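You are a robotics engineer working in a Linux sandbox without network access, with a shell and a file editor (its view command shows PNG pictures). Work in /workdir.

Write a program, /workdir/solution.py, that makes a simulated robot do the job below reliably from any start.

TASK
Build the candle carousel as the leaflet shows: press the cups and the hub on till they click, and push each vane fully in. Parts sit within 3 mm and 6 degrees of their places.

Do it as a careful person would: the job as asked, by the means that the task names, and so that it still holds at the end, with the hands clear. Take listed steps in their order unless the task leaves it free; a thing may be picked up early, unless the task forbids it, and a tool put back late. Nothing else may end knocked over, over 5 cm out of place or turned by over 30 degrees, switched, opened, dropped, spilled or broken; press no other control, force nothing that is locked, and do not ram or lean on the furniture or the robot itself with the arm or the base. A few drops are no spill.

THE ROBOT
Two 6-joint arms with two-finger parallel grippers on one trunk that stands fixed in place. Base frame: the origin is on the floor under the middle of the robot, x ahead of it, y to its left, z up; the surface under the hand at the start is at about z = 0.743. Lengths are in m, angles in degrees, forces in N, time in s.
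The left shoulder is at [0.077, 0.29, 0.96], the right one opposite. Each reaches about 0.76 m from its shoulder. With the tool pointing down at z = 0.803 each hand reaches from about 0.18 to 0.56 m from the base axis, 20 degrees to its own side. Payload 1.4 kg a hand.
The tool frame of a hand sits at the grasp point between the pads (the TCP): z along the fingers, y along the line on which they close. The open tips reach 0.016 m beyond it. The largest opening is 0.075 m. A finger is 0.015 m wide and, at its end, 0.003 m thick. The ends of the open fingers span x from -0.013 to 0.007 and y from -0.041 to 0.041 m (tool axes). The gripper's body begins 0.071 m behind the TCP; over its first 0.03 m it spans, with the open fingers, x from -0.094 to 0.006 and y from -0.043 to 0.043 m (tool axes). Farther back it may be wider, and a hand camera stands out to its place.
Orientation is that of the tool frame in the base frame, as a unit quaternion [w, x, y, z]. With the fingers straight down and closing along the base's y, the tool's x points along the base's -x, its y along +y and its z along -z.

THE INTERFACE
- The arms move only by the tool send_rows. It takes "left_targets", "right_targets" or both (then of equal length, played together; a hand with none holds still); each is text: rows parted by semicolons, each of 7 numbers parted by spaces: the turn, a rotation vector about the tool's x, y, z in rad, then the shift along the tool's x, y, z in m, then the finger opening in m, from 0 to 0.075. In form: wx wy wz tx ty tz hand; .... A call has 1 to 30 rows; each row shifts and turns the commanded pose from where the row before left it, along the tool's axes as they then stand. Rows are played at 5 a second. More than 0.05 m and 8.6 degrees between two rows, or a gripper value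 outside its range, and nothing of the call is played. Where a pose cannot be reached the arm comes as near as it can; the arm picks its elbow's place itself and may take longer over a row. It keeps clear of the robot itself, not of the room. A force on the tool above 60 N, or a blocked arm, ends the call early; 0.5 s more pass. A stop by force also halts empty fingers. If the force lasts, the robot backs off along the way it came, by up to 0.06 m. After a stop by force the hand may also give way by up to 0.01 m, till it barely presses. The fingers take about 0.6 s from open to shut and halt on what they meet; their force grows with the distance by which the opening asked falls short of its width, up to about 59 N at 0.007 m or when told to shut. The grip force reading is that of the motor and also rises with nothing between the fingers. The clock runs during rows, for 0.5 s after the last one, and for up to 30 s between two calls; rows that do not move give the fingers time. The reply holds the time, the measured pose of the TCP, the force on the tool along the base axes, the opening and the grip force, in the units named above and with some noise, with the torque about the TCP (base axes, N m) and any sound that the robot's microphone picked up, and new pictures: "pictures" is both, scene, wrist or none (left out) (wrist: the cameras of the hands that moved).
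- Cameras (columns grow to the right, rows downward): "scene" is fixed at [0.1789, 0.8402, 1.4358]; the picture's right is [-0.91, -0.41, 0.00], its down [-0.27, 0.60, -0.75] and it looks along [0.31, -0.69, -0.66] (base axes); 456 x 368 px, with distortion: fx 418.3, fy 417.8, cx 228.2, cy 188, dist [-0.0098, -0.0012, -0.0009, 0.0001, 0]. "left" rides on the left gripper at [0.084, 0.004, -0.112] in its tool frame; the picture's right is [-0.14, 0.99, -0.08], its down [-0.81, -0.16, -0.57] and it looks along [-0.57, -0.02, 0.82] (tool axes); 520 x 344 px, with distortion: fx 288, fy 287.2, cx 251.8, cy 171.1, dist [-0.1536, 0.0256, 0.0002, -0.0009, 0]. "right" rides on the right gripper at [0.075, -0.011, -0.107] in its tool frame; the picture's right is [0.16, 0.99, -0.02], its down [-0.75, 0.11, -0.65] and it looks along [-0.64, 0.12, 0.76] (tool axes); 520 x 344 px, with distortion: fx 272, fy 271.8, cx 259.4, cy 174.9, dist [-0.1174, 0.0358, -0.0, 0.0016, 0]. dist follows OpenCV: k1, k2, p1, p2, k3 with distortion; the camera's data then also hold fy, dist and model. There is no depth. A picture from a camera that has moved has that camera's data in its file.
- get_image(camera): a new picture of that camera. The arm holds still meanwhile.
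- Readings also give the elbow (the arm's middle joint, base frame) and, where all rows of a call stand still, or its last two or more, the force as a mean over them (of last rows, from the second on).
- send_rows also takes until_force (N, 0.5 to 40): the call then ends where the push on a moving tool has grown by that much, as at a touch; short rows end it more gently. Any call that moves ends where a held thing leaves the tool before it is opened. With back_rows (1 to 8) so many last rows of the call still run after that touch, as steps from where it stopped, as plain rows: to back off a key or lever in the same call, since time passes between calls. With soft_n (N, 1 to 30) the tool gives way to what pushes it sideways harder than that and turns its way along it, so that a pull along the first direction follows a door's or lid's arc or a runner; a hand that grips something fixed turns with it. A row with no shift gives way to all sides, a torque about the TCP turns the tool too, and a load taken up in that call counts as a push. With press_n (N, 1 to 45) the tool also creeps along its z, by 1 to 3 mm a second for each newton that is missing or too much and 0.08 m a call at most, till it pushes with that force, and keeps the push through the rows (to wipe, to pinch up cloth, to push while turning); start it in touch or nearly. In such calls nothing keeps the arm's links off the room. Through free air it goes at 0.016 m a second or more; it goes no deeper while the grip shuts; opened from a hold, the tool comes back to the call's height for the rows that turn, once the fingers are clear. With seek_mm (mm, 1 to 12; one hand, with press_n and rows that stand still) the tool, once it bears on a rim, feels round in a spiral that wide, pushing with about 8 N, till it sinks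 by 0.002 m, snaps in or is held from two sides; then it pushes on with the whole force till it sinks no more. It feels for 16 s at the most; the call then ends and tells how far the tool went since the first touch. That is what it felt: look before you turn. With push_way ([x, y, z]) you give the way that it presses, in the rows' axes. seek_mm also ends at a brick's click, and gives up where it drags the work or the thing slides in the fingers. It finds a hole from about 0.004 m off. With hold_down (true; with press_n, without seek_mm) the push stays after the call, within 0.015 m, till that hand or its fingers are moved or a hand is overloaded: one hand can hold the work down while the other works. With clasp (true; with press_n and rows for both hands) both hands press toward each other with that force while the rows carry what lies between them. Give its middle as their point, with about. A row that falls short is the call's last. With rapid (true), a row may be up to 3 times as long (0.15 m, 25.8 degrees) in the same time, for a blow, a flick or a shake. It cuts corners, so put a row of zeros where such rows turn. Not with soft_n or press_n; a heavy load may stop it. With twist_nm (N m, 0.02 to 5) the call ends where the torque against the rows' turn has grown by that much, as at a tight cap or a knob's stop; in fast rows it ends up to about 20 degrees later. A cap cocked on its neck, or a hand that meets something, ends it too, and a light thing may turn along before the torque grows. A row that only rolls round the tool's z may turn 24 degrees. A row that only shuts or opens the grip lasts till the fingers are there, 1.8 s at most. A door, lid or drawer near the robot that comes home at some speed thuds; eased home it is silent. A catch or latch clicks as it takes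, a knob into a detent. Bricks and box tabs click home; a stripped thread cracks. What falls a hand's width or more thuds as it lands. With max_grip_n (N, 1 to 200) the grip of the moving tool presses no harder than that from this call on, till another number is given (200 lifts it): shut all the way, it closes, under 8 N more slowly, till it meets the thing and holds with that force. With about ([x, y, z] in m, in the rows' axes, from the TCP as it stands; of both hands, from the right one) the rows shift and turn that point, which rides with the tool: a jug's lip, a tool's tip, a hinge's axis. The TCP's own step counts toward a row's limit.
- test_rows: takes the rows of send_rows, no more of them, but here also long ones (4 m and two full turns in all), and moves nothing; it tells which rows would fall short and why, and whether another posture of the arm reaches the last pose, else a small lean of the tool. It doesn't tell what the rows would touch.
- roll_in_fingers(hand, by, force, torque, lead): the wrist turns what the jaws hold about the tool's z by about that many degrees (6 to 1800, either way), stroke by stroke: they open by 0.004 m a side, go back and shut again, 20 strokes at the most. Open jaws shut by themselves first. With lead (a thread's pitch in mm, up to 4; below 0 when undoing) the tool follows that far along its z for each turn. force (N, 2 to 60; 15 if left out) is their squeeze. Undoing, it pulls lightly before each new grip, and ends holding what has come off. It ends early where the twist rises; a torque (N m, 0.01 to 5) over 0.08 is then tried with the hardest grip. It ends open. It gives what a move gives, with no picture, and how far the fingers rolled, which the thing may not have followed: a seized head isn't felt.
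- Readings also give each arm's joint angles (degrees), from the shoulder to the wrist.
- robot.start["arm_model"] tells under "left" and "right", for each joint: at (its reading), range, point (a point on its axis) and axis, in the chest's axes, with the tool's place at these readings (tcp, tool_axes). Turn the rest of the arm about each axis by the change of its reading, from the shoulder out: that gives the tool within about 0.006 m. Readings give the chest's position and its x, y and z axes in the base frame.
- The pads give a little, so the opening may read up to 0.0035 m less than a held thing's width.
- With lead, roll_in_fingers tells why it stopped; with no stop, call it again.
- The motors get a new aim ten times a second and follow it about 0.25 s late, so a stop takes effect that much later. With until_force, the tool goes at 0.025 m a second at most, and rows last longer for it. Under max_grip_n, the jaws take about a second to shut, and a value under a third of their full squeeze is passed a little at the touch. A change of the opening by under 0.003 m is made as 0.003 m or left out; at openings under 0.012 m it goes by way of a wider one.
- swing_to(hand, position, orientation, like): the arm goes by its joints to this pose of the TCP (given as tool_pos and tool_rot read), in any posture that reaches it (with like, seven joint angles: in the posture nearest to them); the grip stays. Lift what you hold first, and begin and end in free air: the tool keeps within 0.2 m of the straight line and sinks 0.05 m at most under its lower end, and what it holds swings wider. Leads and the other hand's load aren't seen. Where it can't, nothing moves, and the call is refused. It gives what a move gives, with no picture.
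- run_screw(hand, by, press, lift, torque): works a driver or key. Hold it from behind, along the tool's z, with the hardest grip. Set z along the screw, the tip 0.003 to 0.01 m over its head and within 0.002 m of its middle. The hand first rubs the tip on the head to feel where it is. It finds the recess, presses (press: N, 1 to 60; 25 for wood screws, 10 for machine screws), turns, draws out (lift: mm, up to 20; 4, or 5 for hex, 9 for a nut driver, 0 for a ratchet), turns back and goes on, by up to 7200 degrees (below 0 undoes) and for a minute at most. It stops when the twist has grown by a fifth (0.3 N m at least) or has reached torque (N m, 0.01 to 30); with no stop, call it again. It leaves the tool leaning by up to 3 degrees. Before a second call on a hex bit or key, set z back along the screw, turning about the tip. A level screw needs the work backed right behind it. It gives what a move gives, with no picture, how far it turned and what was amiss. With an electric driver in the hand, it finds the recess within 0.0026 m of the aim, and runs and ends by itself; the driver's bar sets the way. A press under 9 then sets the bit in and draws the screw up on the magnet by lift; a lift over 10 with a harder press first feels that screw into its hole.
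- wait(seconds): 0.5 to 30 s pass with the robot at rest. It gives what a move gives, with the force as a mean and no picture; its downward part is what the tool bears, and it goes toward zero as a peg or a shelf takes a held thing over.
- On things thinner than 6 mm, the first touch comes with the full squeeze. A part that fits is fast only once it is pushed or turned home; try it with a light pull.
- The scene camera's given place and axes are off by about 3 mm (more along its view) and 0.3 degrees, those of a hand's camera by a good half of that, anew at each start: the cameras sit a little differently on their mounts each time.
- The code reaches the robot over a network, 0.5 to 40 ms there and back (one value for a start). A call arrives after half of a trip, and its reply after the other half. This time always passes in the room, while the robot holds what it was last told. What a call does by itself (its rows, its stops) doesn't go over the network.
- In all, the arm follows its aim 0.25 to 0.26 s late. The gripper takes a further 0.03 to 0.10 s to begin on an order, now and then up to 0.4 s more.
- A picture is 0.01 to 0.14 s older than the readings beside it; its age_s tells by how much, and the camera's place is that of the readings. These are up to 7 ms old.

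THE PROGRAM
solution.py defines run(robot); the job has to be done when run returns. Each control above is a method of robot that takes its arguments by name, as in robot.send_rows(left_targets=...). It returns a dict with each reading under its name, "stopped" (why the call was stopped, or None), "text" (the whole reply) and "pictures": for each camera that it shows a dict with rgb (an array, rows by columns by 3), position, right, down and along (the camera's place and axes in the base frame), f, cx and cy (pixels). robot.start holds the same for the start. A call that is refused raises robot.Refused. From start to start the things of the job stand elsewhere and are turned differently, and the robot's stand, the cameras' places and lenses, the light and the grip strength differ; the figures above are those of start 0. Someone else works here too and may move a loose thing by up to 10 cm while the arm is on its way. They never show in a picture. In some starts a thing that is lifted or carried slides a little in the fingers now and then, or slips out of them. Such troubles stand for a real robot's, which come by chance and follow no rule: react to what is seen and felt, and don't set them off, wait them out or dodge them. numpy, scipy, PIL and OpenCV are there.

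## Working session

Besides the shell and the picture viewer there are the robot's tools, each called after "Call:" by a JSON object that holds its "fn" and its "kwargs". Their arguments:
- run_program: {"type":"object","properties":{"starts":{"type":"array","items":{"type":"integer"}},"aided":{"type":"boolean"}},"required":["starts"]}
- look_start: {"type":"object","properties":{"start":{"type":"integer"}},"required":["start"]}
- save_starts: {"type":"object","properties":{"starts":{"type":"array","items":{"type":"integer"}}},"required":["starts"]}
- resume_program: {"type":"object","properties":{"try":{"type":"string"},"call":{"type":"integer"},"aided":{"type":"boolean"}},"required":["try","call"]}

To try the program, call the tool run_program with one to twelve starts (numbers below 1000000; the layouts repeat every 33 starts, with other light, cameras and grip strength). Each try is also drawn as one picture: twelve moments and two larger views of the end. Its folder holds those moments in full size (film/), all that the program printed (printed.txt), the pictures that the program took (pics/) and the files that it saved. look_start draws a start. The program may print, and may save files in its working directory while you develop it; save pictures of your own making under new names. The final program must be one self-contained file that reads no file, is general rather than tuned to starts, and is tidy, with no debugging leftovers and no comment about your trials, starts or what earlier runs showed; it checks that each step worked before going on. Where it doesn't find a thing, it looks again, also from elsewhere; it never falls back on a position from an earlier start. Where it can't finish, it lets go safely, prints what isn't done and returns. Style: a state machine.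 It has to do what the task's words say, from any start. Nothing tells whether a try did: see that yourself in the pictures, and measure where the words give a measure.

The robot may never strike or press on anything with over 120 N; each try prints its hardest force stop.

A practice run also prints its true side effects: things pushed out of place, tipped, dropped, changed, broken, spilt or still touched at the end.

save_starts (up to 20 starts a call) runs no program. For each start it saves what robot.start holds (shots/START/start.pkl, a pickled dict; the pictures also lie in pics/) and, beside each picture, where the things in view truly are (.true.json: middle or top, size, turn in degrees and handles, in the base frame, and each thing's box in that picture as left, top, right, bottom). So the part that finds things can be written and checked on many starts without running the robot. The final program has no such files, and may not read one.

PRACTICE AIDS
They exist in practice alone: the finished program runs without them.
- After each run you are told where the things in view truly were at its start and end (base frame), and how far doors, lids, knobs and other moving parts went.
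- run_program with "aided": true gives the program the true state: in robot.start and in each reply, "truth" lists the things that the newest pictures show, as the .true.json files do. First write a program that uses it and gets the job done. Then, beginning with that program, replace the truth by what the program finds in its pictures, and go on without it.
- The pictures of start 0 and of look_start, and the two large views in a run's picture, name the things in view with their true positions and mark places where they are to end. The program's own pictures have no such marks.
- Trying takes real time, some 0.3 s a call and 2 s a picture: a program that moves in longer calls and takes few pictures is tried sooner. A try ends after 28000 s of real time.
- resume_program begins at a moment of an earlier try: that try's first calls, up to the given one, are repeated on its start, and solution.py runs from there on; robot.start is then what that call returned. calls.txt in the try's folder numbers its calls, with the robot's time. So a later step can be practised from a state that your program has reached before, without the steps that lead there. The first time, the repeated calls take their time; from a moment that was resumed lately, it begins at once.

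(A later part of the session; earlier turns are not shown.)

```bash
cd /workdir; cat src/a_kin.py src/b_view.py src/c_parts.py
```

```text
"""Build the candle carousel in the leaflet's order: cups, candles, spindle, firs, hub, vanes."""
import copy
import itertools
from collections import namedtuple

import cv2
import numpy as np
from scipy import ndimage, signal, sparse
from scipy.sparse.csgraph import connected_components
from scipy.spatial import ConvexHull, cKDTree
from scipy.spatial.transform import Rotation

# ---------------------------------------------------------------------------
# Poses are 4 x 4 matrices; lengths are in metres, angles in radians.
# ---------------------------------------------------------------------------

MM = 1e-3
DEG = np.pi / 180
EX, EY, EZ = np.eye(3)


def pose(place=(0, 0, 0), rotvec=(0, 0, 0)):
    place, rotvec = np.asarray(place, float), np.array(rotvec, float)
    T = np.zeros((place + rotvec).shape[:-1] + (4, 4))
    T[..., :3, :3], T[..., :3, 3], T[..., 3, 3] = Rotation.from_rotvec(rotvec).as_matrix(), place, 1
    return T


def turn(axis, angle):
    return pose(rotvec=np.multiply.outer(angle, axis))


def combinations(*values):
    return np.array(list(itertools.product(*values))).T


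def inverse(T):
    return np.linalg.inv(T)


def carry(T, points):
    return np.asarray(points, float) @ T[:3, :3].T + T[:3, 3]


def rotvec_of(T):
    return Rotation.from_matrix(T[:3, :3]).as_rotvec()


def nudged(T, shift=(0, 0, 0), rotvec=(0, 0, 0)):
    """T shifted, and turned about its own origin, both in the axes of its parent frame."""
    out = pose(T[:3, 3] + shift, rotvec)
    out[:3, :3] = out[:3, :3] @ T[:3, :3]
    return out


def between(A, B, share):
    return nudged(A, share * (B[:3, 3] - A[:3, 3]), share * rotvec_of(B @ inverse(A)))


def length(v):
    return np.linalg.norm(v, axis=-1)


def unit(v):
    return v / np.maximum(length(v), 1e-12)[..., None]


def heading(v):
    return np.arctan2(v[1], v[0])


def wrap(angle, period=2 * np.pi):
    return (angle + period / 2) % period - period / 2


def tilt_of(T):
    return np.arccos(np.clip(T[2, 2], -1, 1))


def ring(angles, radius=1.0, height=0.0):
    angles = np.asarray(angles, float)
    return np.stack([radius * np.cos(angles), radius * np.sin(angles), height + 0 * angles], -1)


def hand_pose(place, yaw, pitch, roll=0.0):
    """The tool at place, its fingers swung by pitch from straight down toward the heading yaw."""
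    return pose(place) @ turn(EZ, yaw) @ turn(EY, np.pi - pitch) @ turn(EZ, roll)


# ---------------------------------------------------------------------------
# Kinematics. Both arms are alike; a posture is six angles, counted from the
# one with the upper arm upright and all the rest pointing ahead.
# ---------------------------------------------------------------------------

SIDES = {"left": 1.0, "right": -1.0}
JOINT_AXES = (2, 1, 1, 1, 2, 0)
LINKS = np.array([(0.02, 0, 0), (0, 0, 0.264), (0.245, 0, 0.06), (0.074, 0, 0), (0.0353, 0, 0), (0.131, 0, -0.044)])
JOINT_LOW = np.array([-100, -60, -88, -88, -88, -118]) * DEG
JOINT_HIGH = np.array([100, 118, 80, 88, 88, 118]) * DEG
FLANGE = turn(EY, np.pi / 2)
LINK_MASSES = (0.0, 1.47, 0.98, 0.47, 0.4, 0.7)
MASS_CENTRES = np.array([(0, 0, 0), (0, 0, 0.132), (0.122, 0, 0.03), (0.052, 0, 0.05), (0.035, 0, 0), (0.04, 0, -0.004)])


def shoulder(side):
    return np.array([0.06, 0.3 * SIDES[side], 0.96])


def link_frames(side, angles):
    """The frames of the six links and of the tool, for one posture or a stack of them."""
    angles = np.asarray(angles, float)
    frames = np.zeros(angles.shape[:-1] + (7, 4, 4))
    T, offset = np.eye(4), shoulder(side)
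    for j, axis in enumerate(JOINT_AXES):
        u, v = (axis + 1) % 3, (axis + 2) % 3
        step = np.zeros(angles.shape[:-1] + (4, 4))
        step[..., axis, axis] = step[..., 3, 3] = 1
        step[..., u, u] = step[..., v, v] = np.cos(angles[..., j])
        step[..., v, u] = np.sin(angles[..., j])
        step[..., u, v] = -step[..., v, u]
        step[..., :3, 3] = offset
        T = frames[..., j, :, :] = T @ step
        offset = LINKS[j]
    frames[..., 6, :, :] = T @ pose(offset) @ FLANGE
    return frames


def tool_at(side, angles):
    return link_frames(side, angles)[..., 6, :, :]


def joint_axes(frames):
    return np.einsum("...jab,jb->...ja", frames[..., :6, :3, :3], np.eye(3)[list(JOINT_AXES)])


def joint_margin(angles):
    return np.minimum(angles - JOINT_LOW, JOINT_HIGH - angles).min(-1)


def posture_for(side, T):
    """The posture that puts the tool at T, and how far (an angle) it is from the arm's limits."""
    x, y, z = (T[..., :3, :] @ (-0.044, 0, -0.1663, 1) - shoulder(side)).T
    base = np.arctan2(y, x)
    M = (turn(EZ, -base) @ T @ FLANGE.T).T
    slope = np.arctan2(-M[0, 2], M[0, 0])
    out = np.hypot(x, y) - LINKS[0, 0] - LINKS[3, 0] * np.cos(slope)
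    up = z + LINKS[3, 0] * np.sin(slope)
    upper, fore, span = length(LINKS[1]), length(LINKS[2]), np.hypot(out, up)
    bend = np.arccos(np.clip((span ** 2 - upper ** 2 - fore ** 2) / (2 * upper * fore), -1, 1))
    lift = np.arctan2(out, up) - np.arctan2(fore * np.sin(bend), upper + fore * np.cos(bend))
    elbow = bend - np.arctan2(LINKS[2, 0], LINKS[2, 2])
    angles = np.array([base, lift, elbow, slope - lift - elbow,
                       np.arcsin(np.clip(M[0, 1], -1, 1)), np.arctan2(-M[2, 1], M[1, 1])]).T
    return angles, np.minimum(joint_margin(angles), (upper + fore - span - 2 * MM) * 0.5 * DEG / MM)


def gravity_torques(side, angles):
    frames = link_frames(side, angles)
    centres = np.einsum("jab,jb->ja", frames[:6, :3, :3], MASS_CENTRES) + frames[:6, :3, 3]
    levers = centres[None] - frames[:6, None, :3, 3]
    moments = np.einsum("jk,jka->ja", np.triu(np.tile(LINK_MASSES, (6, 1))), levers)
    return (np.cross(moments, -9.81 * EZ) * joint_axes(frames)).sum(1)


class Calibration:
    """How an arm's true pose differs from the one that its motors tell.

    The rows of values: joint offsets; sag for each N m of gravity; play that gravity takes up; play
    that the last motion takes up; shift and tilt of the arm's base; shift and tilt of its camera.
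    """

    UNITS = np.array([[DEG] * 6] * 4 + [[MM] * 3 + [DEG] * 3] * 2)
    USUAL = UNITS * [(0, 0.45, 0.25, 0, 0, 0), (0, 0.035, 0.05, 0.3, 0.4, 0.4), (0, 0, 0, 0.25, 0.09, 0.05),
                     (0.125, 0.02, 0.01, 0.01, 0.035, 0.025), (1.3, 0, -3.1, 0, -1.1, 0), (0, 0, 0, 0, 0, 0)]
    SPREAD = UNITS * [(0.4, 0.6, 0.7, 4, 3, 4), (0.001, 0.02, 0.025, 0.1, 0.2, 0.1), (0.001, 0.001, 0.001, 0.1, 0.06, 0.08),
                      (0.04, 0.02, 0.015, 0.02, 0.025, 0.025), (1.5, 1.5, 2, 0.12, 0.25, 0.35), (2, 2, 2, 0.2, 0.2, 0.2)]
    HOME = np.array([0, 3, 14, 73, 0, 0]) * DEG

    def __init__(self, side):
        self.side = side
        self.adopt(self.USUAL)

    def adopt(self, values):
        """The readings are about right with the arm at home, whatever the joints' offsets are."""
        self.values = values
        drift = tool_at(self.side, [self.HOME, self.HOME + values[0]])[:, :3, 3]
        centre = shoulder(self.side)
        self.base = pose(centre + drift[0] - drift[1] + values[4, :3], values[4, 3:]) @ pose(-centre)

    def _causes(self, angles, play):
        torques = gravity_torques(self.side, angles)
        return np.array([np.ones(6), torques, np.tanh(torques / 0.05), -play * np.ones(6)])

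    def correction(self, angles, play):
        """The motion that takes the hand from where it is read to where it truly is."""
        bent = angles + (self._causes(angles, play) * self.values[:4]).sum(0)
        read, true = tool_at(self.side, [angles, bent])
        return self.base @ true @ inverse(read)

    def mount(self):
        return pose(self.values[5, :3], self.values[5, 3:])

    def posture(self, T):
        """The true posture for a true pose of the tool, and how far it is from the arm's limits."""
        true, margin = posture_for(self.side, inverse(self.base) @ T)
        return true, np.minimum(margin, joint_margin(true - self.values[0]))

    def frames(self, postures):
        return self.base @ link_frames(self.side, postures)

    def motor_angles(self, posture, play):
        return posture - (self._causes(posture - self.values[0], play) * self.values[:4]).sum(0)

    def camera_jacobian(self, angles, play, camera):
        """The camera's shift and turn (6 rows) for a change of each of the values (36 columns)."""
        def twists(posture, point):
            frames = link_frames(self.side, posture + self.values[0])
            axes = joint_axes(frames)
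            point = frames[6, :3, 3] if point is None else point
            return np.r_[np.cross(axes, point - frames[:6, :3, 3]).T, axes.T]

        joints = twists(angles, carry(inverse(self.base), camera[:3, 3]))
        blocks = [joints * cause for cause in self._causes(angles, play)]
        blocks[0][:3] -= twists(self.HOME, None)[:3]
        base = np.eye(6)
        base[:3, 3:] = np.cross(np.eye(3), camera[:3, 3] - shoulder(self.side)).T
        return np.hstack(blocks + [base, np.kron(np.eye(2), camera[:3, :3])])


# ---------------------------------------------------------------------------
# Pictures, and the calibration of the arms from them.
# ---------------------------------------------------------------------------

FINGER_TIP = np.array([(7, 0, 16), (7, 2.5, 16), (-2, 0, 16), (-2, 2.5, 16), (6, 0.5, -8), (6, 6.5, -8), (-21, 0.5, -8), (-21, 6.5, -8)]) * MM
FINGER_ROOT = np.array([(6, 0.5, -8), (6, 6.5, -8), (-21, 0.5, -8), (-50, 2, -45), (-94, 3, -66), (3, 2, -70),
                        (3, 26.5, -70), (3, 24.5, -56), (-94, 26, -70)]) * MM
PALM = np.array(list(itertools.product((-94, 6), (-44, 44), (-67, -140)))) * MM


class View:
    """A picture from a hand's camera, with the true poses of camera and tool."""

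    def __init__(self, picture, arm):
        self.rgb = np.ascontiguousarray(picture["rgb"], np.uint8)
        self.focal = np.array([picture["f"], picture.get("fy", picture["f"])], float)
        self.centre = np.array([picture["cx"], picture["cy"]], float)
        self.dist = np.array(picture.get("dist", np.zeros(5)), float)
        axes = Rotation.from_matrix(np.transpose([picture["right"], picture["down"], picture["along"]]))
        self.read_camera = pose(picture["position"], axes.as_rotvec())
        self.read_tool, self.angles, self.play = arm.read_tool, arm.angles, arm.play
        self.width, self.calibration = arm.width, arm.calibration
        self.colour = np.sqrt(cv2.GaussianBlur(self.rgb.astype(np.float32) ** 2, (0, 0), 0.7))
        self.locate()
        self.free = self._beside_hand()

    def locate(self):
        correction = self.calibration.correction(self.angles, self.play)
        self.tool = correction @ self.read_tool
        self.camera = correction @ self.read_camera @ self.calibration.mount()

    @property
    def eye(self):
        return self.camera[:3, 3]

    def _beside_hand(self):
        """For each pixel, how many pixels away the hand itself or the picture's border is."""
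        mask = np.zeros(self.rgb.shape[:2], np.uint8)
        mask[1:-1, 1:-1] = 1
        solids = [(piece + EY * self.width / 2) * (1, way, 1) for piece in (FINGER_TIP, FINGER_ROOT) for way in (1, -1)]
        for corners in solids + [PALM]:
            points = (corners[:, None] + corners[None]).reshape(-1, 3) / 2
            cv2.fillConvexPoly(mask, cv2.convexHull(np.round(self.project(carry(self.tool, points))).astype(np.int32)), 0)
        return cv2.distanceTransform(mask, cv2.DIST_L2, 3)

    def project(self, points):
        local = (np.asarray(points) - self.eye) @ self.camera[:3, :3]
        flat = local[..., :2] / np.maximum(local[..., 2:], MM)
        r2 = np.minimum((flat * flat).sum(-1, keepdims=True), 3.0)
        k1, k2, p1, p2, _ = self.dist
        near = np.clip(flat, -2, 2)
        skew = 2 * near[..., :1] * near[..., 1:] * (p1, p2) + (r2 + 2 * near * near) * (p2, p1)
        return (flat * (1 + k1 * r2 + k2 * r2 * r2) + skew) * self.focal + self.centre

    def flatten(self, pixels):
        """Pixels as points of an ideal picture, one unit ahead of the camera."""
        K = np.array([[self.focal[0], 0, self.centre[0]], [0, self.focal[1], self.centre[1]], [0, 0, 1]])
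        pixels = np.array(pixels, float).reshape(-1, 1, 2)
        flat = cv2.undistortPointsIter(pixels, K, self.dist, None, None, (3, 30, 1e-6)).reshape(-1, 2)
        return np.c_[flat, np.ones(len(flat))]

    def rays(self, pixels):
        return unit(self.flatten(pixels) @ self.camera[:3, :3].T)

    def on_level(self, pixels, height):
        rays = self.rays(pixels)
        return self.eye + rays * (height - self.eye[2]) / rays[:, 2:]


def sample(image, pixels):
    """The image's values at any array of pixel places; zero outside it."""
    flat = np.clip(pixels, -9, 9999).reshape(-1, 2).astype(np.float32)
    count = len(flat)
    grid = np.zeros((count // 256 + 1, 256, 2), np.float32)
    grid.reshape(-1, 2)[:count] = flat
    values = cv2.remap(image, grid, None, cv2.INTER_LINEAR)
    return values.reshape((-1,) + image.shape[2:])[:count].reshape(pixels.shape[:-1] + image.shape[2:])


def feature_tracks(views):
    """Sightings of marks that several views show: view, mark, ideal picture point and weight of each."""
    sift = cv2.SIFT_create(nfeatures=800, contrastThreshold=0.015, enable_precise_upscale=True)
    flats, codes, weights = [], [], []
    for view in views:
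        keys, code = sift.detectAndCompute(cv2.cvtColor(view.rgb, cv2.COLOR_RGB2GRAY), (view.free > 10).astype(np.uint8))
        if len(keys) < 2:
            keys, code = [cv2.KeyPoint(0, 0, 1)] * 2, np.ones((2, 128), np.float32)
        flats.append(view.flatten([key.pt for key in keys]))
        codes.append(np.sqrt(code / code.sum(1, keepdims=True)))
        weights.append(np.array([view.focal[0] / (0.3 + 0.05 * key.size) for key in keys]))
    first = np.cumsum([0] + [len(flat) for flat in flats])
    links = [np.zeros((0, 2), int)]
    for i, j in itertools.combinations(range(len(views)), 2):
        likeness = codes[i] @ codes[j].T
        best = likeness.argmax(1)
        gaps = np.sqrt(np.maximum(2 - 2 * np.partition(likeness, -2, 1)[:, -2:], 0))
        a = np.flatnonzero((likeness.argmax(0)[best] == np.arange(len(best))) & (gaps[:, 1] < 0.8 * gaps[:, 0]))
        along_i = unit(flats[i][a] @ views[i].camera[:3, :3].T)
        along_j = unit(flats[j][best[a]] @ views[j].camera[:3, :3].T)
        seen = unit(views[i].eye - views[j].eye + along_i[:, None] * np.geomspace(0.12, 3, 60)[:, None])
        a = a[(seen * along_j[:, None]).sum(2).max(1) > np.cos(11 * DEG)]
        if len(a) < 10:
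            continue
        agree = cv2.findEssentialMat(flats[i][a, :2].copy(), flats[j][best[a], :2].copy(), np.eye(3), cv2.RANSAC, 0.99, 0.004)[1]
        if agree is not None and agree.sum() >= 9:
            a = a[agree.ravel() > 0]
            links.append(np.c_[first[i] + a, first[j] + best[a]])
    links = np.concatenate(links)
    mark = connected_components(sparse.coo_matrix((np.ones(len(links)), links.T), shape=(first[-1],) * 2), directed=False)[1]
< truncated lines 339-394 >
....median(error)


# ---------------------------------------------------------------------------
# The kit's parts, each made of convex pieces, and how they are fitted to pictures.
# ---------------------------------------------------------------------------

def redness(colour):
    return (colour[..., 0] - colour[..., 1]) / (colour[..., 0] + colour[..., 1] + 10)


def greenness(colour):
    return -redness(colour)


def yellowness(colour):
    return (colour[..., 1] - colour[..., 2]) / (colour[..., 1] + colour[..., 2] + 10)


def lightness(colour):
    return 0.5 * np.log(colour.sum(-1) + 30)


def darkness(colour):
    return -lightness(colour)


class Piece:
    """A convex body or a flat face. Its cue is a measure of colour that is higher on it than beside it."""

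    def __init__(self, corners, cue=None, weight=1.0, facing=None):
        self.corners, self.cue, self.weight, self.facing = np.array(corners, float) * MM, cue, weight, facing
        self.planes = np.unique(ConvexHull(self.corners).equations.round(6), axis=0) if facing is None else None

    def hides(self, points, eye):
        start = points @ self.planes[:, :3].T + self.planes[:, 3] + 0.3 * MM
        rate = (eye - points) @ self.planes[:, :3].T + 1e-12
        cross = -start / rate
        return np.where(rate < 0, cross, 0).max(1) < np.where(rate > 0, cross, 1).min(1)

    def skin(self, step=2.5 * MM):
        low, high = self.corners.min(0), self.corners.max(0)
        axes = [np.linspace(a, b, int((b - a) / step) + 2) for a, b in zip(low, high)]
        grid = np.stack(np.meshgrid(*axes), -1).reshape(-1, 3)
        outside = grid @ self.planes[:, :3].T + self.planes[:, 3]
        gap, face = outside.max(1), outside.argmax(1)
        return (grid - gap[:, None] * self.planes[face, :3])[abs(gap) < step / 2]


def turned(*profile, at=(0, 0, 0)):
    """The corners of a round body, from its (radius, height) pairs in mm."""
    count = 4 * int(2.5 * np.sqrt(max(radius for radius, _ in profile)))
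    return np.concatenate([ring(np.arange(count) * 2 * np.pi / count, radius, height) for radius, height in profile]) + at


def slab(outline, *heights):
    return [(x, y, z) for z in heights for x, y, *_ in outline]


STUDS = ring(np.arange(4) * 90 * DEG, 90, 18)
PEGS = ring(np.arange(3) * 120 * DEG, 43, 8)
SLOT_SLANT = 35 * DEG
SLOTS = [turn(EZ, a) @ pose((36, 0, 14), EX * SLOT_SLANT) for a in np.arange(6) * 60 * DEG]
HEXAGON = ring((np.arange(6) + 0.5) * 60 * DEG, 41.57)
BLADE = [(x, y * way) for x, y in [(22, 8), (86, 22), (96, 19), (100, 11)] for way in (1, -1)]
TAB = [(x, y * way) for x, y in [(0, 6.5), (2, 8), (22, 8)] for way in (1, -1)]

SHAPES = {
    "foot": [Piece(turned((112, 0), (112, 14), (108.3, 18)), darkness, 0.6), Piece(turned((10.8, 18), (10.8, 23.6)), yellowness),
             Piece(turned((2.7, 23.6), (2.7, 73), (1.7, 74)))]
            + [Piece(turned((2.7, 0), (2.7, 6), (2.1, 7), at=stud), yellowness, 2.0) for stud in STUDS],
    "cup": [Piece(turned((11, 0), (11, 12)), yellowness, 0.7), Piece(turned((18, 12), (18, 13)), yellowness),
            Piece(turned((11.5, 13), (11.5, 28)), None, 0.7), Piece(turned((9.7, 28)), darkness, 0.7, EZ)],
    "candle": [Piece(turned((8.2, 0), (9, 1), (9, 60), (4.3, 68.2)), redness)],
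    "spindle": [Piece(turned((62, 0), (62, 8)), None, 0.5), Piece(turned((62, 8)), facing=EZ), Piece(turned((9, 8), (9, 188), (7.5, 190))),
                Piece(turned((3.9, 190), (3.9, 203), (2.8, 204.2)))]
               + [Piece(turned((2.5, 0), (2.5, 7), (1.8, 8), at=peg), yellowness, 2.0) for peg in PEGS],
    "fir": [Piece(turned((9, 0), (9, 12.1)), None, 0.5), Piece(turned((14.5, 12.1), (14.5, 21.2), (8.8, 30.5)), greenness),
            Piece(turned((12.1, 30.5), (5.8, 43.6)), greenness), Piece(turned((8.5, 43.6), (0.9, 61.7)), greenness)],
    "hub": [Piece(slab(HEXAGON, 0, 28), None, 0.5), Piece(slab(HEXAGON, 28), facing=EZ),
            Piece(turned((11, 28), (11, 44), (8.9, 49.3), (3, 52.4)), redness)]
           + [Piece(carry(slot, slab([(0, -7.8), (0, 7.8)], -2.3, 2.3)), darkness, 2.0, slot[:3, 0]) for slot in SLOTS],
    "vane": [Piece(slab(outline, -2, 2), None, 0.5) for outline in (BLADE, TAB)]
            + [Piece(slab(outline, z), lightness, 1.0, EZ * np.sign(z)) for outline in (BLADE, TAB) for z in (-2, 2)],
}
SKINS = {kind: np.concatenate([p.skin() for p in pieces if p.planes is not None]) for kind, pieces in SHAPES.items()}

Fitting = namedtuple("Fitting", "count base places outward depth clicks")
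FITTINGS = {
    "cup": Fitting(4, "foot", pose(STUDS), EZ, 7, True),
    "candle": Fitting(4, "cup", [pose(14 * EZ)], EZ, 14, False),
    "spindle": Fitting(1, "foot", [pose(24 * EZ)], EZ, 50, False),
    "fir": Fitting(3, "spindle", pose(PEGS), EZ, 8, False),
    "hub": Fitting(1, "spindle", [pose(190 * EZ)], EZ, 14, True),
    "vane": Fitting(6, "hub", SLOTS @ pose(-20.4 * EX), EX, 20.4, False),
}


class Seat:
    """The place for a part on another one, or (with no base) on the table."""

    def __init__(self, kind, base, local):
        self.kind, self.base, self.local, self.part = kind, base, local, None

    @property
    def pose(self):
        return self.base.pose @ nudged(self.local, self.local[:3, 3] * (self.base.scale * MM - 1)) if self.base else self.local

    @property
    def outward(self):
        return self.pose[:3, :3] @ FITTINGS[self.kind].outward if self.base else EZ

    @property
    def depth(self):
        return FITTINGS[self.kind].depth * self.base.scale * MM if self.base else 0.0

    @property
    def mouth(self):
        return self.pose[:3, 3] + self.outward * self.depth


class Part:
    def __init__(self, kind, at, scale):
        self.kind, self._pose, self.scale = kind, at, scale
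        self.seat = None
        self.seats = [Seat(name, self, local) for name, fitting in FITTINGS.items() if fitting.base == kind for local in fitting.places]

    @property
    def pose(self):
        return self._pose

    @pose.setter
    def pose(self, at):
        for rider in self.riders():
            rider.pose = at @ inverse(self._pose) @ rider.pose
        self._pose = at

    def riders(self):
        return [seat.part for seat in self.seats if seat.part]

    def family(self):
        return [self] + [member for rider in self.riders() for member in rider.family()]

    @property
    def place(self):
        return self.pose[:3, 3]

    def point(self, local):
        """Where a point of the part's drawing (in metres) is."""
        return carry(self.pose, np.asarray(local) * self.scale)

    def middle(self):
        return self.point(SKINS[self.kind].mean(0))

    def skin(self):
        return self.point(SKINS[self.kind])

    def hides(self, points, eye):
        points, eye = (carry(inverse(self.pose), p) / self.scale for p in (points, eye))
        hidden, along = np.zeros(len(points), bool), unit(eye - points)
        for piece in SHAPES[self.kind]:
            centre = piece.corners.mean(0)
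            near = length(np.cross(centre - points, along)) < length(piece.corners - centre).max()
            if piece.planes is not None and near.any():
                hidden[near] |= piece.hides(points[near], eye)
        return hidden


def outline_of(part, view, others=(), spacing=3.0):
    """The visible points of the part's outlines: places, pixels, outward normals and piece numbers."""
    found = [(np.zeros((0, 3)), np.zeros((0, 3)), np.zeros(0, int))]
    for number, piece in enumerate(SHAPES[part.kind]):
        corners = part.point(piece.corners)
        local = (corners - view.eye) @ view.camera[:3, :3]
        away = piece.facing is not None and unit(view.eye - corners.mean(0)) @ part.pose[:3, :3] @ piece.facing < 0.15
        corners, local = corners[local[:, 2] > 0.02], local[local[:, 2] > 0.02]
        if away or not piece.weight or len(corners) < 3:
            continue
        flat = local[:, :2] / local[:, 2:] * view.focal
        loop = cv2.convexHull(flat.astype(np.float32), returnPoints=False).ravel()
        loop = np.r_[loop, loop[0]]
        run = np.r_[0, np.cumsum(np.minimum(length(np.diff(flat[loop], axis=0)), 400))]
        count = int(np.clip(run[-1] / spacing, 10, 150))
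        marks = np.interp((np.arange(count) + 0.5) / count * run[-1], run, np.arange(len(loop)))
        edge = np.minimum(marks.astype(int), len(loop) - 2)
        along = corners[loop[edge + 1]] - corners[loop[edge]]
        found.append((corners[loop[edge]] + (marks - edge)[:, None] * along, unit(along), np.full(count, number)))
    points, along, numbers = (np.concatenate(column) for column in zip(*found))
    pixels = view.project(points)
    seen = sample(view.free, pixels) > 4
    if part.kind == "vane":
        seen &= abs(carry(inverse(part.pose), points)[:, 0] / part.scale - BLADE[0][0] * MM) > 0.01 * MM
    for other in {part, *others}:
        seen[seen] = ~other.hides(points[seen], view.eye)
    normals = unit(view.project(points + along * 0.1 * MM) - pixels)[:, ::-1] * (1, -1)
    return points[seen], pixels[seen], normals[seen], numbers[seen]


def edge_profiles(part, view, pixels, normals, numbers, reach):
    """How much like the part's edge the picture is at each half pixel along each normal, from 0 to 1."""
    steps = np.arange(-2 * reach - 4, 2 * reach + 5) / 2
    line = pixels[:, None] + normals[:, None] * steps[:, None]
    aside = (normals[:, ::-1] * (0.6, -0.6))[:, None]
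    one, two = sample(view.colour, line + aside), sample(view.colour, line - aside)
    colour = (one + two) / 2
    gain = colour / (colour.mean(1, keepdims=True) + 1)
    light = colour * gain / 2
    slope = length(light[:, 5:-3] - light[:, 3:-5]) - 0.5 * length((one - two) * gain)[:, 4:-4]
    slope = np.maximum(slope, 0) * (sample(view.free, line[:, 4:-4]) > 3)
    for number, piece in enumerate(SHAPES[part.kind]):
        if piece.cue:
            cue = piece.cue(colour[numbers == number])
            slope[numbers == number] *= np.clip((cue[:, :-8] - cue[:, 8:]) / 0.08, 0.05, 1)
    return slope / (slope + 8)


def freedoms(shift, tilt=(0, 0, 0), growth=0.0, axes=np.eye(3)):
    """The ways in which a pose is in doubt (mm and degrees along the axes), as columns."""
    doubt = np.diag(np.r_[np.multiply(shift, MM), np.multiply(tilt, DEG), growth])
    doubt[:6] = np.kron(np.eye(2), axes) @ doubt[:6]
    return doubt[:, doubt.any(0)]


def best_shift(profiles, rates, weights, reach):
    """A search for the change of pose that brings most of an outline onto edges."""
    random = np.random.default_rng(0)
    centres, rows = np.zeros((1, rates.shape[1])), np.arange(len(profiles))
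    for spread, blur in ((1.3, 3.0), (0.5, 2.0), (0.2, 1.5), (0.08, 1.0)):
        soft = np.pad(ndimage.gaussian_filter1d(profiles, blur, axis=1) - profiles.mean(1, keepdims=True), ((0, 0), (1, 1)))
        tries = np.r_[centres, centres[random.integers(len(centres), size=400)] + spread * random.standard_normal((400, rates.shape[1]))]
        index = np.clip(np.round(2 * (tries @ rates.T + reach)).astype(int) + 1, 0, soft.shape[1] - 1)
        merit = soft[rows, index] @ weights / weights.sum() - 0.002 * (tries ** 2).sum(1)
        centres = tries[np.argsort(-merit)[:8]]
    return centres[0]


def fit(doubts, views, others=(), slack=0.7 * MM):
    """Move the parts, each within its freedoms, till their outlines lie on the pictures' edges.

    Each camera may be off by slack. For each part, gives the share of its outline that found an edge.
    """
    if not views:
        return [0.0] * len(doubts)
    parts, starts = list(doubts), np.cumsum([0] + [ways.shape[1] for ways in doubts.values()])
    state = np.zeros(starts[-1] + 6 * len(views))
    origins = [(part.pose, part.scale, part.middle()) for part in parts]
    cameras, views = [view.camera for view in views], [copy.copy(view) for view in views]
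    for stage in range(3):
        rates, lines, weights, owners = [], [], [], []
        for (i, part), (j, view) in itertools.product(enumerate(parts), enumerate(views)):
            points, pixels, normals, numbers = outline_of(part, view, [*parts, *others])
            pull = ((view.project(points[:, None] + np.eye(3) * 1e-5) - pixels[:, None]) * normals[:, None]).sum(2) / 1e-5
            rate = np.zeros((len(points), len(state)))
            twist = np.c_[pull, np.cross(points - part.middle(), pull), ((points - part.place) * pull).sum(1)]
            rate[:, starts[i]:starts[i + 1]] = twist @ doubts[part]
            rate[:, starts[-1] + 6 * j:starts[-1] + 6 * j + 6] = -slack * np.c_[pull, 3 * np.cross(points - view.eye, pull)]
            rates.append(rate)
            lines.append((part, view, pixels, normals, numbers))
            weights.append(np.array([piece.weight for piece in SHAPES[part.kind]])[numbers])
            owners.append(np.full(len(points), i))
        rates, weights, owners = (np.concatenate(column) for column in (rates, weights, owners))
        if len(rates) < 8:
            return [0.0] * len(parts)
        reach = 4 if stage else int(np.clip(3 * np.percentile(length(rates), 90), 4, 45))
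        profiles = np.concatenate([edge_profiles(*line, reach) for line in lines])
        steps, rows, change = np.arange(-2 * reach, 2 * reach + 1) / 2, np.arange(len(rates)), np.zeros(len(state))
        for i in range(len(parts) if stage == 0 else 0):
            mine = np.flatnonzero(owners == i)
            mine, columns = mine[::len(mine) // 700 + 1], slice(starts[i], starts[i + 1])
            if len(mine) >= 8:
                change[columns] = best_shift(profiles[mine], rates[mine, columns], weights[mine], reach)
        peaks = profiles * (profiles >= ndimage.maximum_filter1d(profiles, 3, axis=1))
        for width in ((2.5, 2.0, 1.5), (2.0, 1.5, 1.2), (1.2, 1.0))[stage]:
            now = rates @ change
            best = (peaks ** 2 * np.exp(-0.5 * ((steps - now[:, None]) / width) ** 2))[:, 1:-1].argmax(1) + 1
            before, here, after = (profiles[rows, best + k] for k in (-1, 0, 1))
            edge = steps[best] + np.clip(0.25 * (after - before) / np.maximum(2 * here - before - after, 1e-6), -0.25, 0.25)
            match = np.clip(2.5 * peaks[rows, best] - 0.3, 0, 1) / (1 + ((edge - now) / width) ** 4)
            firm = rates.T * (2 * weights * match)
            change = np.linalg.solve(firm @ rates + np.eye(len(state)), firm @ edge - state)
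        state += change
        for i, (part, (first, scale, middle)) in enumerate(zip(parts, origins)):
            twist = doubts[part] @ state[starts[i]:starts[i + 1]]
            part.pose, part.scale = pose(middle + twist[:3], twist[3:6]) @ pose(-middle) @ first, scale * (1 + twist[6])
        for view, camera, twist in zip(views, cameras, slack * state[starts[-1]:].reshape(-1, 6)):
            view.camera = nudged(camera, twist[:3], 3 * twist[3:])
    return [(weights * match)[owners == i].sum() / (weights[owners == i].sum() + 5) for i in range(len(parts))]
```

```bash
cd /workdir; sed -n 108,167p src/b_view.py; cat src/d_arm.py src/e_plan.py
```

```text
            a = a[agree.ravel() > 0]
            links.append(np.c_[first[i] + a, first[j] + best[a]])
    links = np.concatenate(links)
    mark = connected_components(sparse.coo_matrix((np.ones(len(links)), links.T), shape=(first[-1],) * 2), directed=False)[1]
    owner = np.repeat(np.arange(len(views)), np.diff(first))
    _, pair, repeats = np.unique(mark * len(views) + owner, return_inverse=True, return_counts=True)
    keep = repeats[pair] == 1
    keep &= np.bincount(mark, keep)[mark] >= 3
    return owner[keep], np.unique(mark[keep], return_inverse=True)[1], np.concatenate(flats)[keep], np.concatenate(weights)[keep]


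def calibrate(views, calibrations):
    """Bundle adjustment of both arms' calibrations. Gives the well-seen marks and the typical misfit."""
    owner, mark, flat, weight = feature_tracks(views)
    if len(mark) < 100:
        return np.zeros((0, 3)), np.inf
    gather = sparse.csr_matrix((np.ones(len(mark)), (mark, np.arange(len(mark)))))

    def per_mark(values):
        return (gather @ values.reshape(len(mark), -1)).reshape((-1,) + values.shape[1:])

    spread = np.tile(Calibration.SPREAD.ravel(), len(calibrations))
    trust = np.ones(len(mark))
    for step in range(24):
        cameras = np.array([view.camera for view in views])[owner]
        axes, eyes = cameras[:, :3, :3], cameras[:, :3, 3]
        if step in (0, 3, 6, 10):
            rays = unit(np.einsum("nij,nj->ni", axes, flat))
            across = (np.eye(3) * 1.0001 - rays[:, :, None] * rays[:, None]) * (0.03 + trust)[:, None, None]
            marks = np.linalg.solve(per_mark(across), per_mark(across @ (eyes + 0.5 * rays)[..., None]))[..., 0]
        sight = marks[mark] - eyes
        local = np.einsum("nji,nj->ni", axes, sight)
        depth = np.maximum(local[:, 2:], 0.03)
        miss = (local[:, :2] / depth - flat[:, :2]) * weight[:, None]
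        error = length(miss)
        tolerance = max(1.5, 1.5 * np.median(error), 30 * 0.7 ** step)
        trust = (local[:, 2] > 0.03) * ((error < 4 * tolerance) | (step < 12)) / (1 + (error / tolerance) ** 2)
        lens = np.concatenate([np.eye(2) / depth[..., None], -(local[:, :2] / depth ** 2)[..., None]], 2)
        by_mark = lens @ axes.transpose(0, 2, 1) * (weight * np.sqrt(trust))[:, None, None]
        twists = np.zeros((len(views), 6, len(spread)))
        for i, view in enumerate(views):
            k = 36 * calibrations.index(view.calibration)
            twists[i, :, k:k + 36] = view.calibration.camera_jacobian(view.angles, view.play, view.camera)
        by_value = np.concatenate([-by_mark, np.cross(by_mark, sight[:, None])], 2) @ (twists * spread)[owner]
        miss = (miss * np.sqrt(trust)[:, None])[..., None]
        back = by_mark.transpose(0, 2, 1)
        looseness = np.linalg.inv(per_mark(back @ by_mark) + 30 * np.eye(3))
        coupling, pull = per_mark(back @ by_value), per_mark(back @ miss)
        solved = (looseness @ coupling).reshape(-1, len(spread))
        rows = by_value.reshape(-1, len(spread))
        unusual = np.concatenate([(c.values - c.USUAL).ravel() for c in calibrations]) / spread
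        change = -np.linalg.solve(rows.T @ rows - coupling.reshape(solved.shape).T @ solved + 4 * np.eye(len(spread)),
                                  rows.T @ miss.ravel() - solved.T @ pull.ravel() + 4 * unusual)
        marks -= (looseness @ (pull + (coupling @ change)[..., None]))[..., 0]
        for calibration, values in zip(calibrations, (change * spread).reshape(-1, 6, 6)):
            calibration.adopt(calibration.values + values)
        for view in views:
            view.locate()
    sure = (per_mark((trust > 0.3) * 1.0) >= 3) & (np.trace(looseness, axis1=1, axis2=2) < (8 * MM) ** 2)
    return marks[sure], np.median(error)


# ---------------------------------------------------------------------------
# Driving the arms. Poses are true ones; only an arm's aim and read_tool are in the motors' terms.
# ---------------------------------------------------------------------------

STIFFNESS = np.array([80, 80, 80, 10, 10, 10])
FRICTION_LAG = np.array([0.15, 0.31, 0.16, 0.16, 0.19, 0.16]) * DEG
GIVE = 0.22 * MM
WIDE_OPEN = 0.075
PINCH = np.array([3, 0, 14]) * MM
HAND_PIECES = [Piece(corners / MM) for corners in (FINGER_TIP, FINGER_ROOT, PALM)]
FINGER_SKIN = np.r_[FINGER_TIP, HAND_PIECES[0].skin(5 * MM), HAND_PIECES[1].skin(9 * MM)]
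LINK_BALLS = [(6, np.mgrid[-86:0:12, -36:37:12, -79:-78].reshape(3, -1).T * MM, 14),
              (6, np.linspace((-44, 0, -105), (-44, 0, -190), 6) * MM, 32), (6, [(-0.08, 0, -0.1)], 20),
              (3, np.linspace((74, 0, 45), (74, 0, 80), 3) * MM, 40), (3, np.linspace((0, 0, 0), (50, 0, 50), 3) * MM, 40),
              (2, np.linspace((0, 0, 45), (245, 0, 60), 9) * MM, 40)]


def hand_hides(tool, width, points, eye):
    points, eye = carry(inverse(tool), points), carry(inverse(tool), eye)
    hidden = HAND_PIECES[2].hides(points, eye)
    for piece, way in itertools.product(HAND_PIECES[:2], (1, -1)):
        hidden |= piece.hides(points * (1, way, 1) - EY * width / 2, eye * (1, way, 1) - EY * width / 2)
    return hidden


def line(start, goal, step):
    count = int(max(length(goal[:3, 3] - start[:3, 3]), 0.15 * length(rotvec_of(goal @ inverse(start)))) / step) + 1
    return np.array([between(start, goal, k / count) for k in range(count + 1)])


class Setback(Exception):
    """A step did not work; the scene has to be looked at anew."""


class Arm:
    def __init__(self, robot, side, arms):
        self.robot, self.side, self.arms = robot, side, arms
        self.calibration = Calibration(side)
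        self.angles, self.play, self.trim = None, np.zeros(6), np.zeros(6)
        self._note(robot.start)
        self.aim, self.opening = None, WIDE_OPEN
        self.held, self.hold = None, None
        self.sounds = ""
        picture = robot.start["pictures"][side]
        self.lens = carry(inverse(self.read_tool), picture["position"])

    @property
    def other(self):
        return next(arm for arm in self.arms if arm is not self)

    @property
    def tool(self):
        return self.calibration.correction(self.angles, self.play) @ self.read_tool

    @property
    def posture(self):
        return self.calibration.posture(self.tool)[0]

    def bearing(self, place):
        return heading(place - shoulder(self.side))

    def reaches(self, poses, margin=2 * DEG):
        return self.calibration.posture(np.asarray(poses))[1] > margin

    def balls(self, width):
        """Balls that cover the arm: the link, centre and radius of each."""
        camera = self.lens + (0.006, 0, -0.012)
        groups = [(6, (FINGER_SKIN + EY * width / 2) * (1, way, 1), 0.5) for way in (1, -1)]
        groups += [(6, [camera], 20), (6, np.linspace((-0.015, 0, -0.125), camera, 10), 12)] + LINK_BALLS
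        return [np.concatenate(column) for column in zip(*[
            (np.full(len(centres), link), centres, np.full(len(centres), radius * MM)) for link, centres, radius in groups])]

    def hides(self, points, eye):
        if length(carry(self.tool, self.lens) - eye) < 0.02:
            return np.zeros(len(points), bool)
        return hand_hides(self.tool, self.width, points, eye)

    def _note(self, reply):
        w, x, y, z = reply[self.side + "_tool_rot"]
        self.read_tool = pose(reply[self.side + "_tool_pos"], Rotation.from_quat([x, y, z, w]).as_rotvec())
        before, self.angles = self.angles, posture_for(self.side, self.read_tool)[0]
        if before is not None:
            self.play = np.clip(self.play + (self.angles - before) / (0.135 * DEG), -1, 1)
        self.width = reply[self.side + "_gripper_width"]
        self.force = np.array(reply.get(self.side + "_mean force", reply[self.side + "_contact_force"]))

    def _call(self, name, **arguments):
        try:
            reply = getattr(self.robot, name)(**arguments)
        except self.robot.Refused as refusal:
            self.aim = None
            raise Setback(f"{name} was refused: {refusal}") from refusal
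        for arm in self.arms:
            arm._note(reply)
            if arm.held:
                arm.held.pose = arm.tool @ arm.hold
        self.sounds += " ".join(str(value) for key, value in reply.items() if key == "heard")
        return reply

    def relax(self):
        """Aim at the place where the tool is. This also makes the aim known again after a stop."""
        aim = self.read_tool
        x, y, z, w = Rotation.from_matrix(aim[:3, :3]).as_quat()
        self._call("swing_to", hand=self.side, position=aim[:3, 3].tolist(), orientation=[w, x, y, z])
        self.aim = aim

    def drive(self, postures):
        """Play motor postures, one a row."""
        if self.aim is None:
            self.relax()
        rows = []
        for goal in tool_at(self.side, postures):
            start, step = self.aim, inverse(self.aim) @ goal
            count = int(max(length(step[:3, 3]) / 0.048, length(rotvec_of(step)) / (8.3 * DEG))) + 1
            for k in range(count):
                step = inverse(self.aim) @ between(start, goal, (k + 1) / count)
                row = np.r_[rotvec_of(step), step[:3, 3], self.opening].round(4)
                self.aim = self.aim @ pose(row[3:6], row[:3])
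                rows.append(" ".join(f"{value:.4f}" for value in row))
        for first in range(0, len(rows), 30):
            reply = self._call("send_rows", **{self.side + "_targets": "; ".join(rows[first:first + 30])})
            trouble = reply["stopped"] or next((key for key in reply if "out of reach" in key), None)
            if trouble:
                self.aim = self.other.aim = None
                raise Setback(trouble)

    def stay(self, rows=2):
        if self.aim is None:
            self.relax()
        self.drive([posture_for(self.side, self.aim)[0]] * rows)

    def follow(self, postures):
        """Pass through true postures, leading each joint by what its friction takes."""
        ways = np.clip(np.diff(postures, axis=0, prepend=[self.posture]) / (0.18 * DEG), -1, 1)
        motors = [self.calibration.motor_angles(posture, way) for posture, way in zip(postures, ways)]
        self.drive(motors + FRICTION_LAG * ways + self.trim)

    def glide(self, goal, step=12 * MM):
        """Move the tool on a straight line."""
        self.follow(self.calibration.posture(line(self.tool, goal, step)[1:])[0])

    def settle(self, goal, within=1.0 * MM, tries=5):
        """Bring the tool to the goal more closely than friction lets one move do."""
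        for _ in range(tries):
            self.glide(goal)
            if length(self.tool[:3, 3] - goal[:3, 3]) < within:
                return
            self.trim = np.clip(self.trim + 0.3 * (self.calibration.posture(goal)[0] - self.posture), -DEG, DEG)

    def bend(self, posture):
        """How far beyond their places the joints must aim for the fingertips to push down with one newton."""
        frames = link_frames(self.side, posture)
        levers = (frames[..., 6:, :, :] @ pose(PINCH))[..., :3, 3] - frames[..., :6, :3, 3]
        return -np.cross(joint_axes(frames), levers)[..., 2] / STIFFNESS

    def lasting_push(self, posture):
        """The force with which the arm can go on pushing down without counting as blocked."""
        ahead = inverse(tool_at(self.side, posture)) @ tool_at(self.side, posture + 35 * self.bend(posture))
        angle = Rotation.from_matrix(ahead[..., :3, :3]).magnitude()
        return 35 / np.maximum(length(ahead[..., :3, 3]) / 0.195, angle / (37 * DEG))

    def push(self, at, forces, rocking=0.0):
        """Push down with one force a row, while a torque of the given size circles to work the part in."""
        posture = self.calibration.posture(at)[0]
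        torques = ring(0.8 * np.arange(len(forces)), rocking) @ joint_axes(link_frames(self.side, posture)).T
        self.drive(self.calibration.motor_angles(posture, self.play) + np.outer(forces, self.bend(posture)) + torques / STIFFNESS)

    def ease(self):
        """Take the load off the tool without moving it."""
        for _ in range(2):
            self.drive([self.angles] * 2)

    def fingers(self, opening):
        self.opening = float(np.clip(opening, 0, WIDE_OPEN))
        self.stay(4)

    def look(self):
        self.stay(1)
        return View(self.robot.get_image(camera=self.side)["pictures"][self.side], self)


# ---------------------------------------------------------------------------
# Finding free ways for an arm.
# ---------------------------------------------------------------------------

BODY_SECTIONS = [((-1, -1), (0.125, 0.95)), ((-1, 0.74), (0.175, 0.86))]
ARM_GAP = 22 * MM
ROOMY = 25 * MM


class Space:
    """The room that one arm has, with given finger width and load, among things and the other arm."""

    def __init__(self, arm, table, things, other_posture):
        self.arm, self.table = arm, table
        voxels = np.floor(things / (7 * MM)) @ (1, 1e3, 1e6)
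        self.fine, self.coarse = (cKDTree(cloud, balanced_tree=False) for cloud in (things, things[np.unique(voxels, return_index=True)[1]]))
        links, centres, radii = arm.other.balls(arm.other.width)
        frames = arm.other.calibration.frames(other_posture)[links]
        centres = np.einsum("nij,nj->ni", frames[:, :3, :3], centres) + frames[:, :3, 3]
        self.other = [(cKDTree(centres[radii == radius]), radius + ARM_GAP) for radius in set(radii)]
        self.other_box = centres.min(0) - 0.13, centres.max(0) + 0.13
        self.load(max(arm.width, arm.opening), arm.held, arm.hold)

    def load(self, width, part=None, hold=None):
        self.links, self.centres, self.radii = self.arm.balls(width)
        if part:
            skin = carry(hold, SKINS[part.kind][::len(SKINS[part.kind]) // 250] * part.scale)
            self.links, self.radii = np.r_[self.links, [6] * len(skin)], np.r_[self.radii, [0] * len(skin)]
            self.centres = np.r_[self.centres, skin]
        return self

    def _spread(self, postures):
        """Where the balls are, and how far their centres are from the robot's trunk and the arm's own upper half."""
        links = self.arm.calibration.frames(postures)
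        centres = np.empty((len(links), len(self.links), 3))
        for link in np.unique(self.links):
            mine = self.links == link
            centres[:, mine] = self.centres[mine] @ links[:, link, :3, :3].transpose(0, 2, 1) + links[:, None, link, :3, 3]
        upper = (centres - links[:, None, 1, :3, 3]) @ links[:, 1, :3, :3]
        upper[..., 2] -= np.clip(upper[..., 2], 0, LINKS[1, 2])
        own = [length(upper) - 55 * MM] + [length(centres[..., ::2] - centres[..., ::2].clip(*box)) for box in BODY_SECTIONS]
        return centres, np.where(self.links == 6, np.min(own, 0), np.inf)

    def allows(self, aims):
        """Whether the motors may be aimed at these postures."""
        return joint_margin(aims).min() > 0 and (self._spread(aims)[1] > self.radii).all()

    def gaps(self, postures, enough=ROOMY):
        """How far the arm is from touching anything in each posture, as far as that is less than enough."""
        centres, own = self._spread(postures)
        gaps = np.minimum(centres[..., 2] - self.table, own)
        thin, close = np.broadcast_to(self.radii < 5 * MM, gaps.shape), (centres == centres.clip(*self.other_box)).all(2)
        checks = [(self.fine, 0, thin, MM), (self.coarse, MM, ~thin, 0.04)] + [(*cloud, close, 0.04) for cloud in self.other]
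        for tree, extra, chosen, largest in checks:
            if chosen.any():
                gaps[chosen] = np.minimum(gaps[chosen], tree.query(centres[chosen], distance_upper_bound=enough + extra + largest)[0] - extra)
        return np.minimum((gaps - self.radii).min(1), enough)

    def gap(self, *poses, enough=ROOMY):
        postures, margins = self.arm.calibration.posture(np.array(poses))
        return self.gaps(postures, enough).min() if margins.min() > 2 * DEG else -1.0

    def route(self, start, goal):
        """Postures, one a row, that lead from start to goal; near both, the way may be as narrow as it is there."""
        def distance(a, b):
            return length((a - b) * (0.45, 0.45, 0.35, 0.22, 0.17, 0.12))

        def steps(a, b, stride):
            return np.linspace(a, b, int(distance(a, b) / stride) + 2)[1:]

        def free(a, b):
            postures = steps(a, b, 0.015)
            need = np.minimum(np.minimum(ends[0] + 0.12 * distance(postures, start), ends[1] + 0.12 * distance(postures, goal)), ROOMY)
            batches = np.array_split(random.permutation(len(postures)), len(postures) // 8 + 1)
            return all((self.gaps(postures[batch]) > need[batch] - 2 * MM).all() for batch in batches)

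        ends, random = self.gaps([start, goal]), np.random.default_rng(0)
        trees, way = [[[start]], [[goal]]], [start, goal] if free(start, goal) else None
        for n in range(0 if way else 1500):
            mine, theirs = trees[n % 2], trees[1 - n % 2]
            lure = start + (goal - start) * random.random()
            lure[1:3] += ((-10 * DEG, 0) - lure[1:3]) * random.random()
            lure = np.clip(lure + random.normal(0, min(5 + n / 10, 30) * DEG, 6), JOINT_LOW + 8 * DEG, JOINT_HIGH - 8 * DEG)
            branch = mine[distance(np.array([branch[-1] for branch in mine]), lure).argmin()]
            via = steps(branch[-1], lure, random.uniform(0.03, 0.2))[0]
            if abs(via[1:4].sum() - 60 * DEG) < 90 * DEG and via[2] > -60 * DEG and free(branch[-1], via):
                mine.append(branch + [via])
                rest = theirs[distance(np.array([branch[-1] for branch in theirs]), via).argmin()]
                if free(via, rest[-1]):
                    way = (mine[-1] + rest[::-1])[::-1 if n % 2 else 1]
                    break
        if way is None:
            raise Setback(f"no free way for the {self.arm.side} arm")
        for i in range(len(way) - 2, 0, -1):
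            if free(way[i - 1], way[i + 1]):
                del way[i]
        return np.concatenate([steps(a, b, 0.03) for a, b in zip(way, way[1:])])
```

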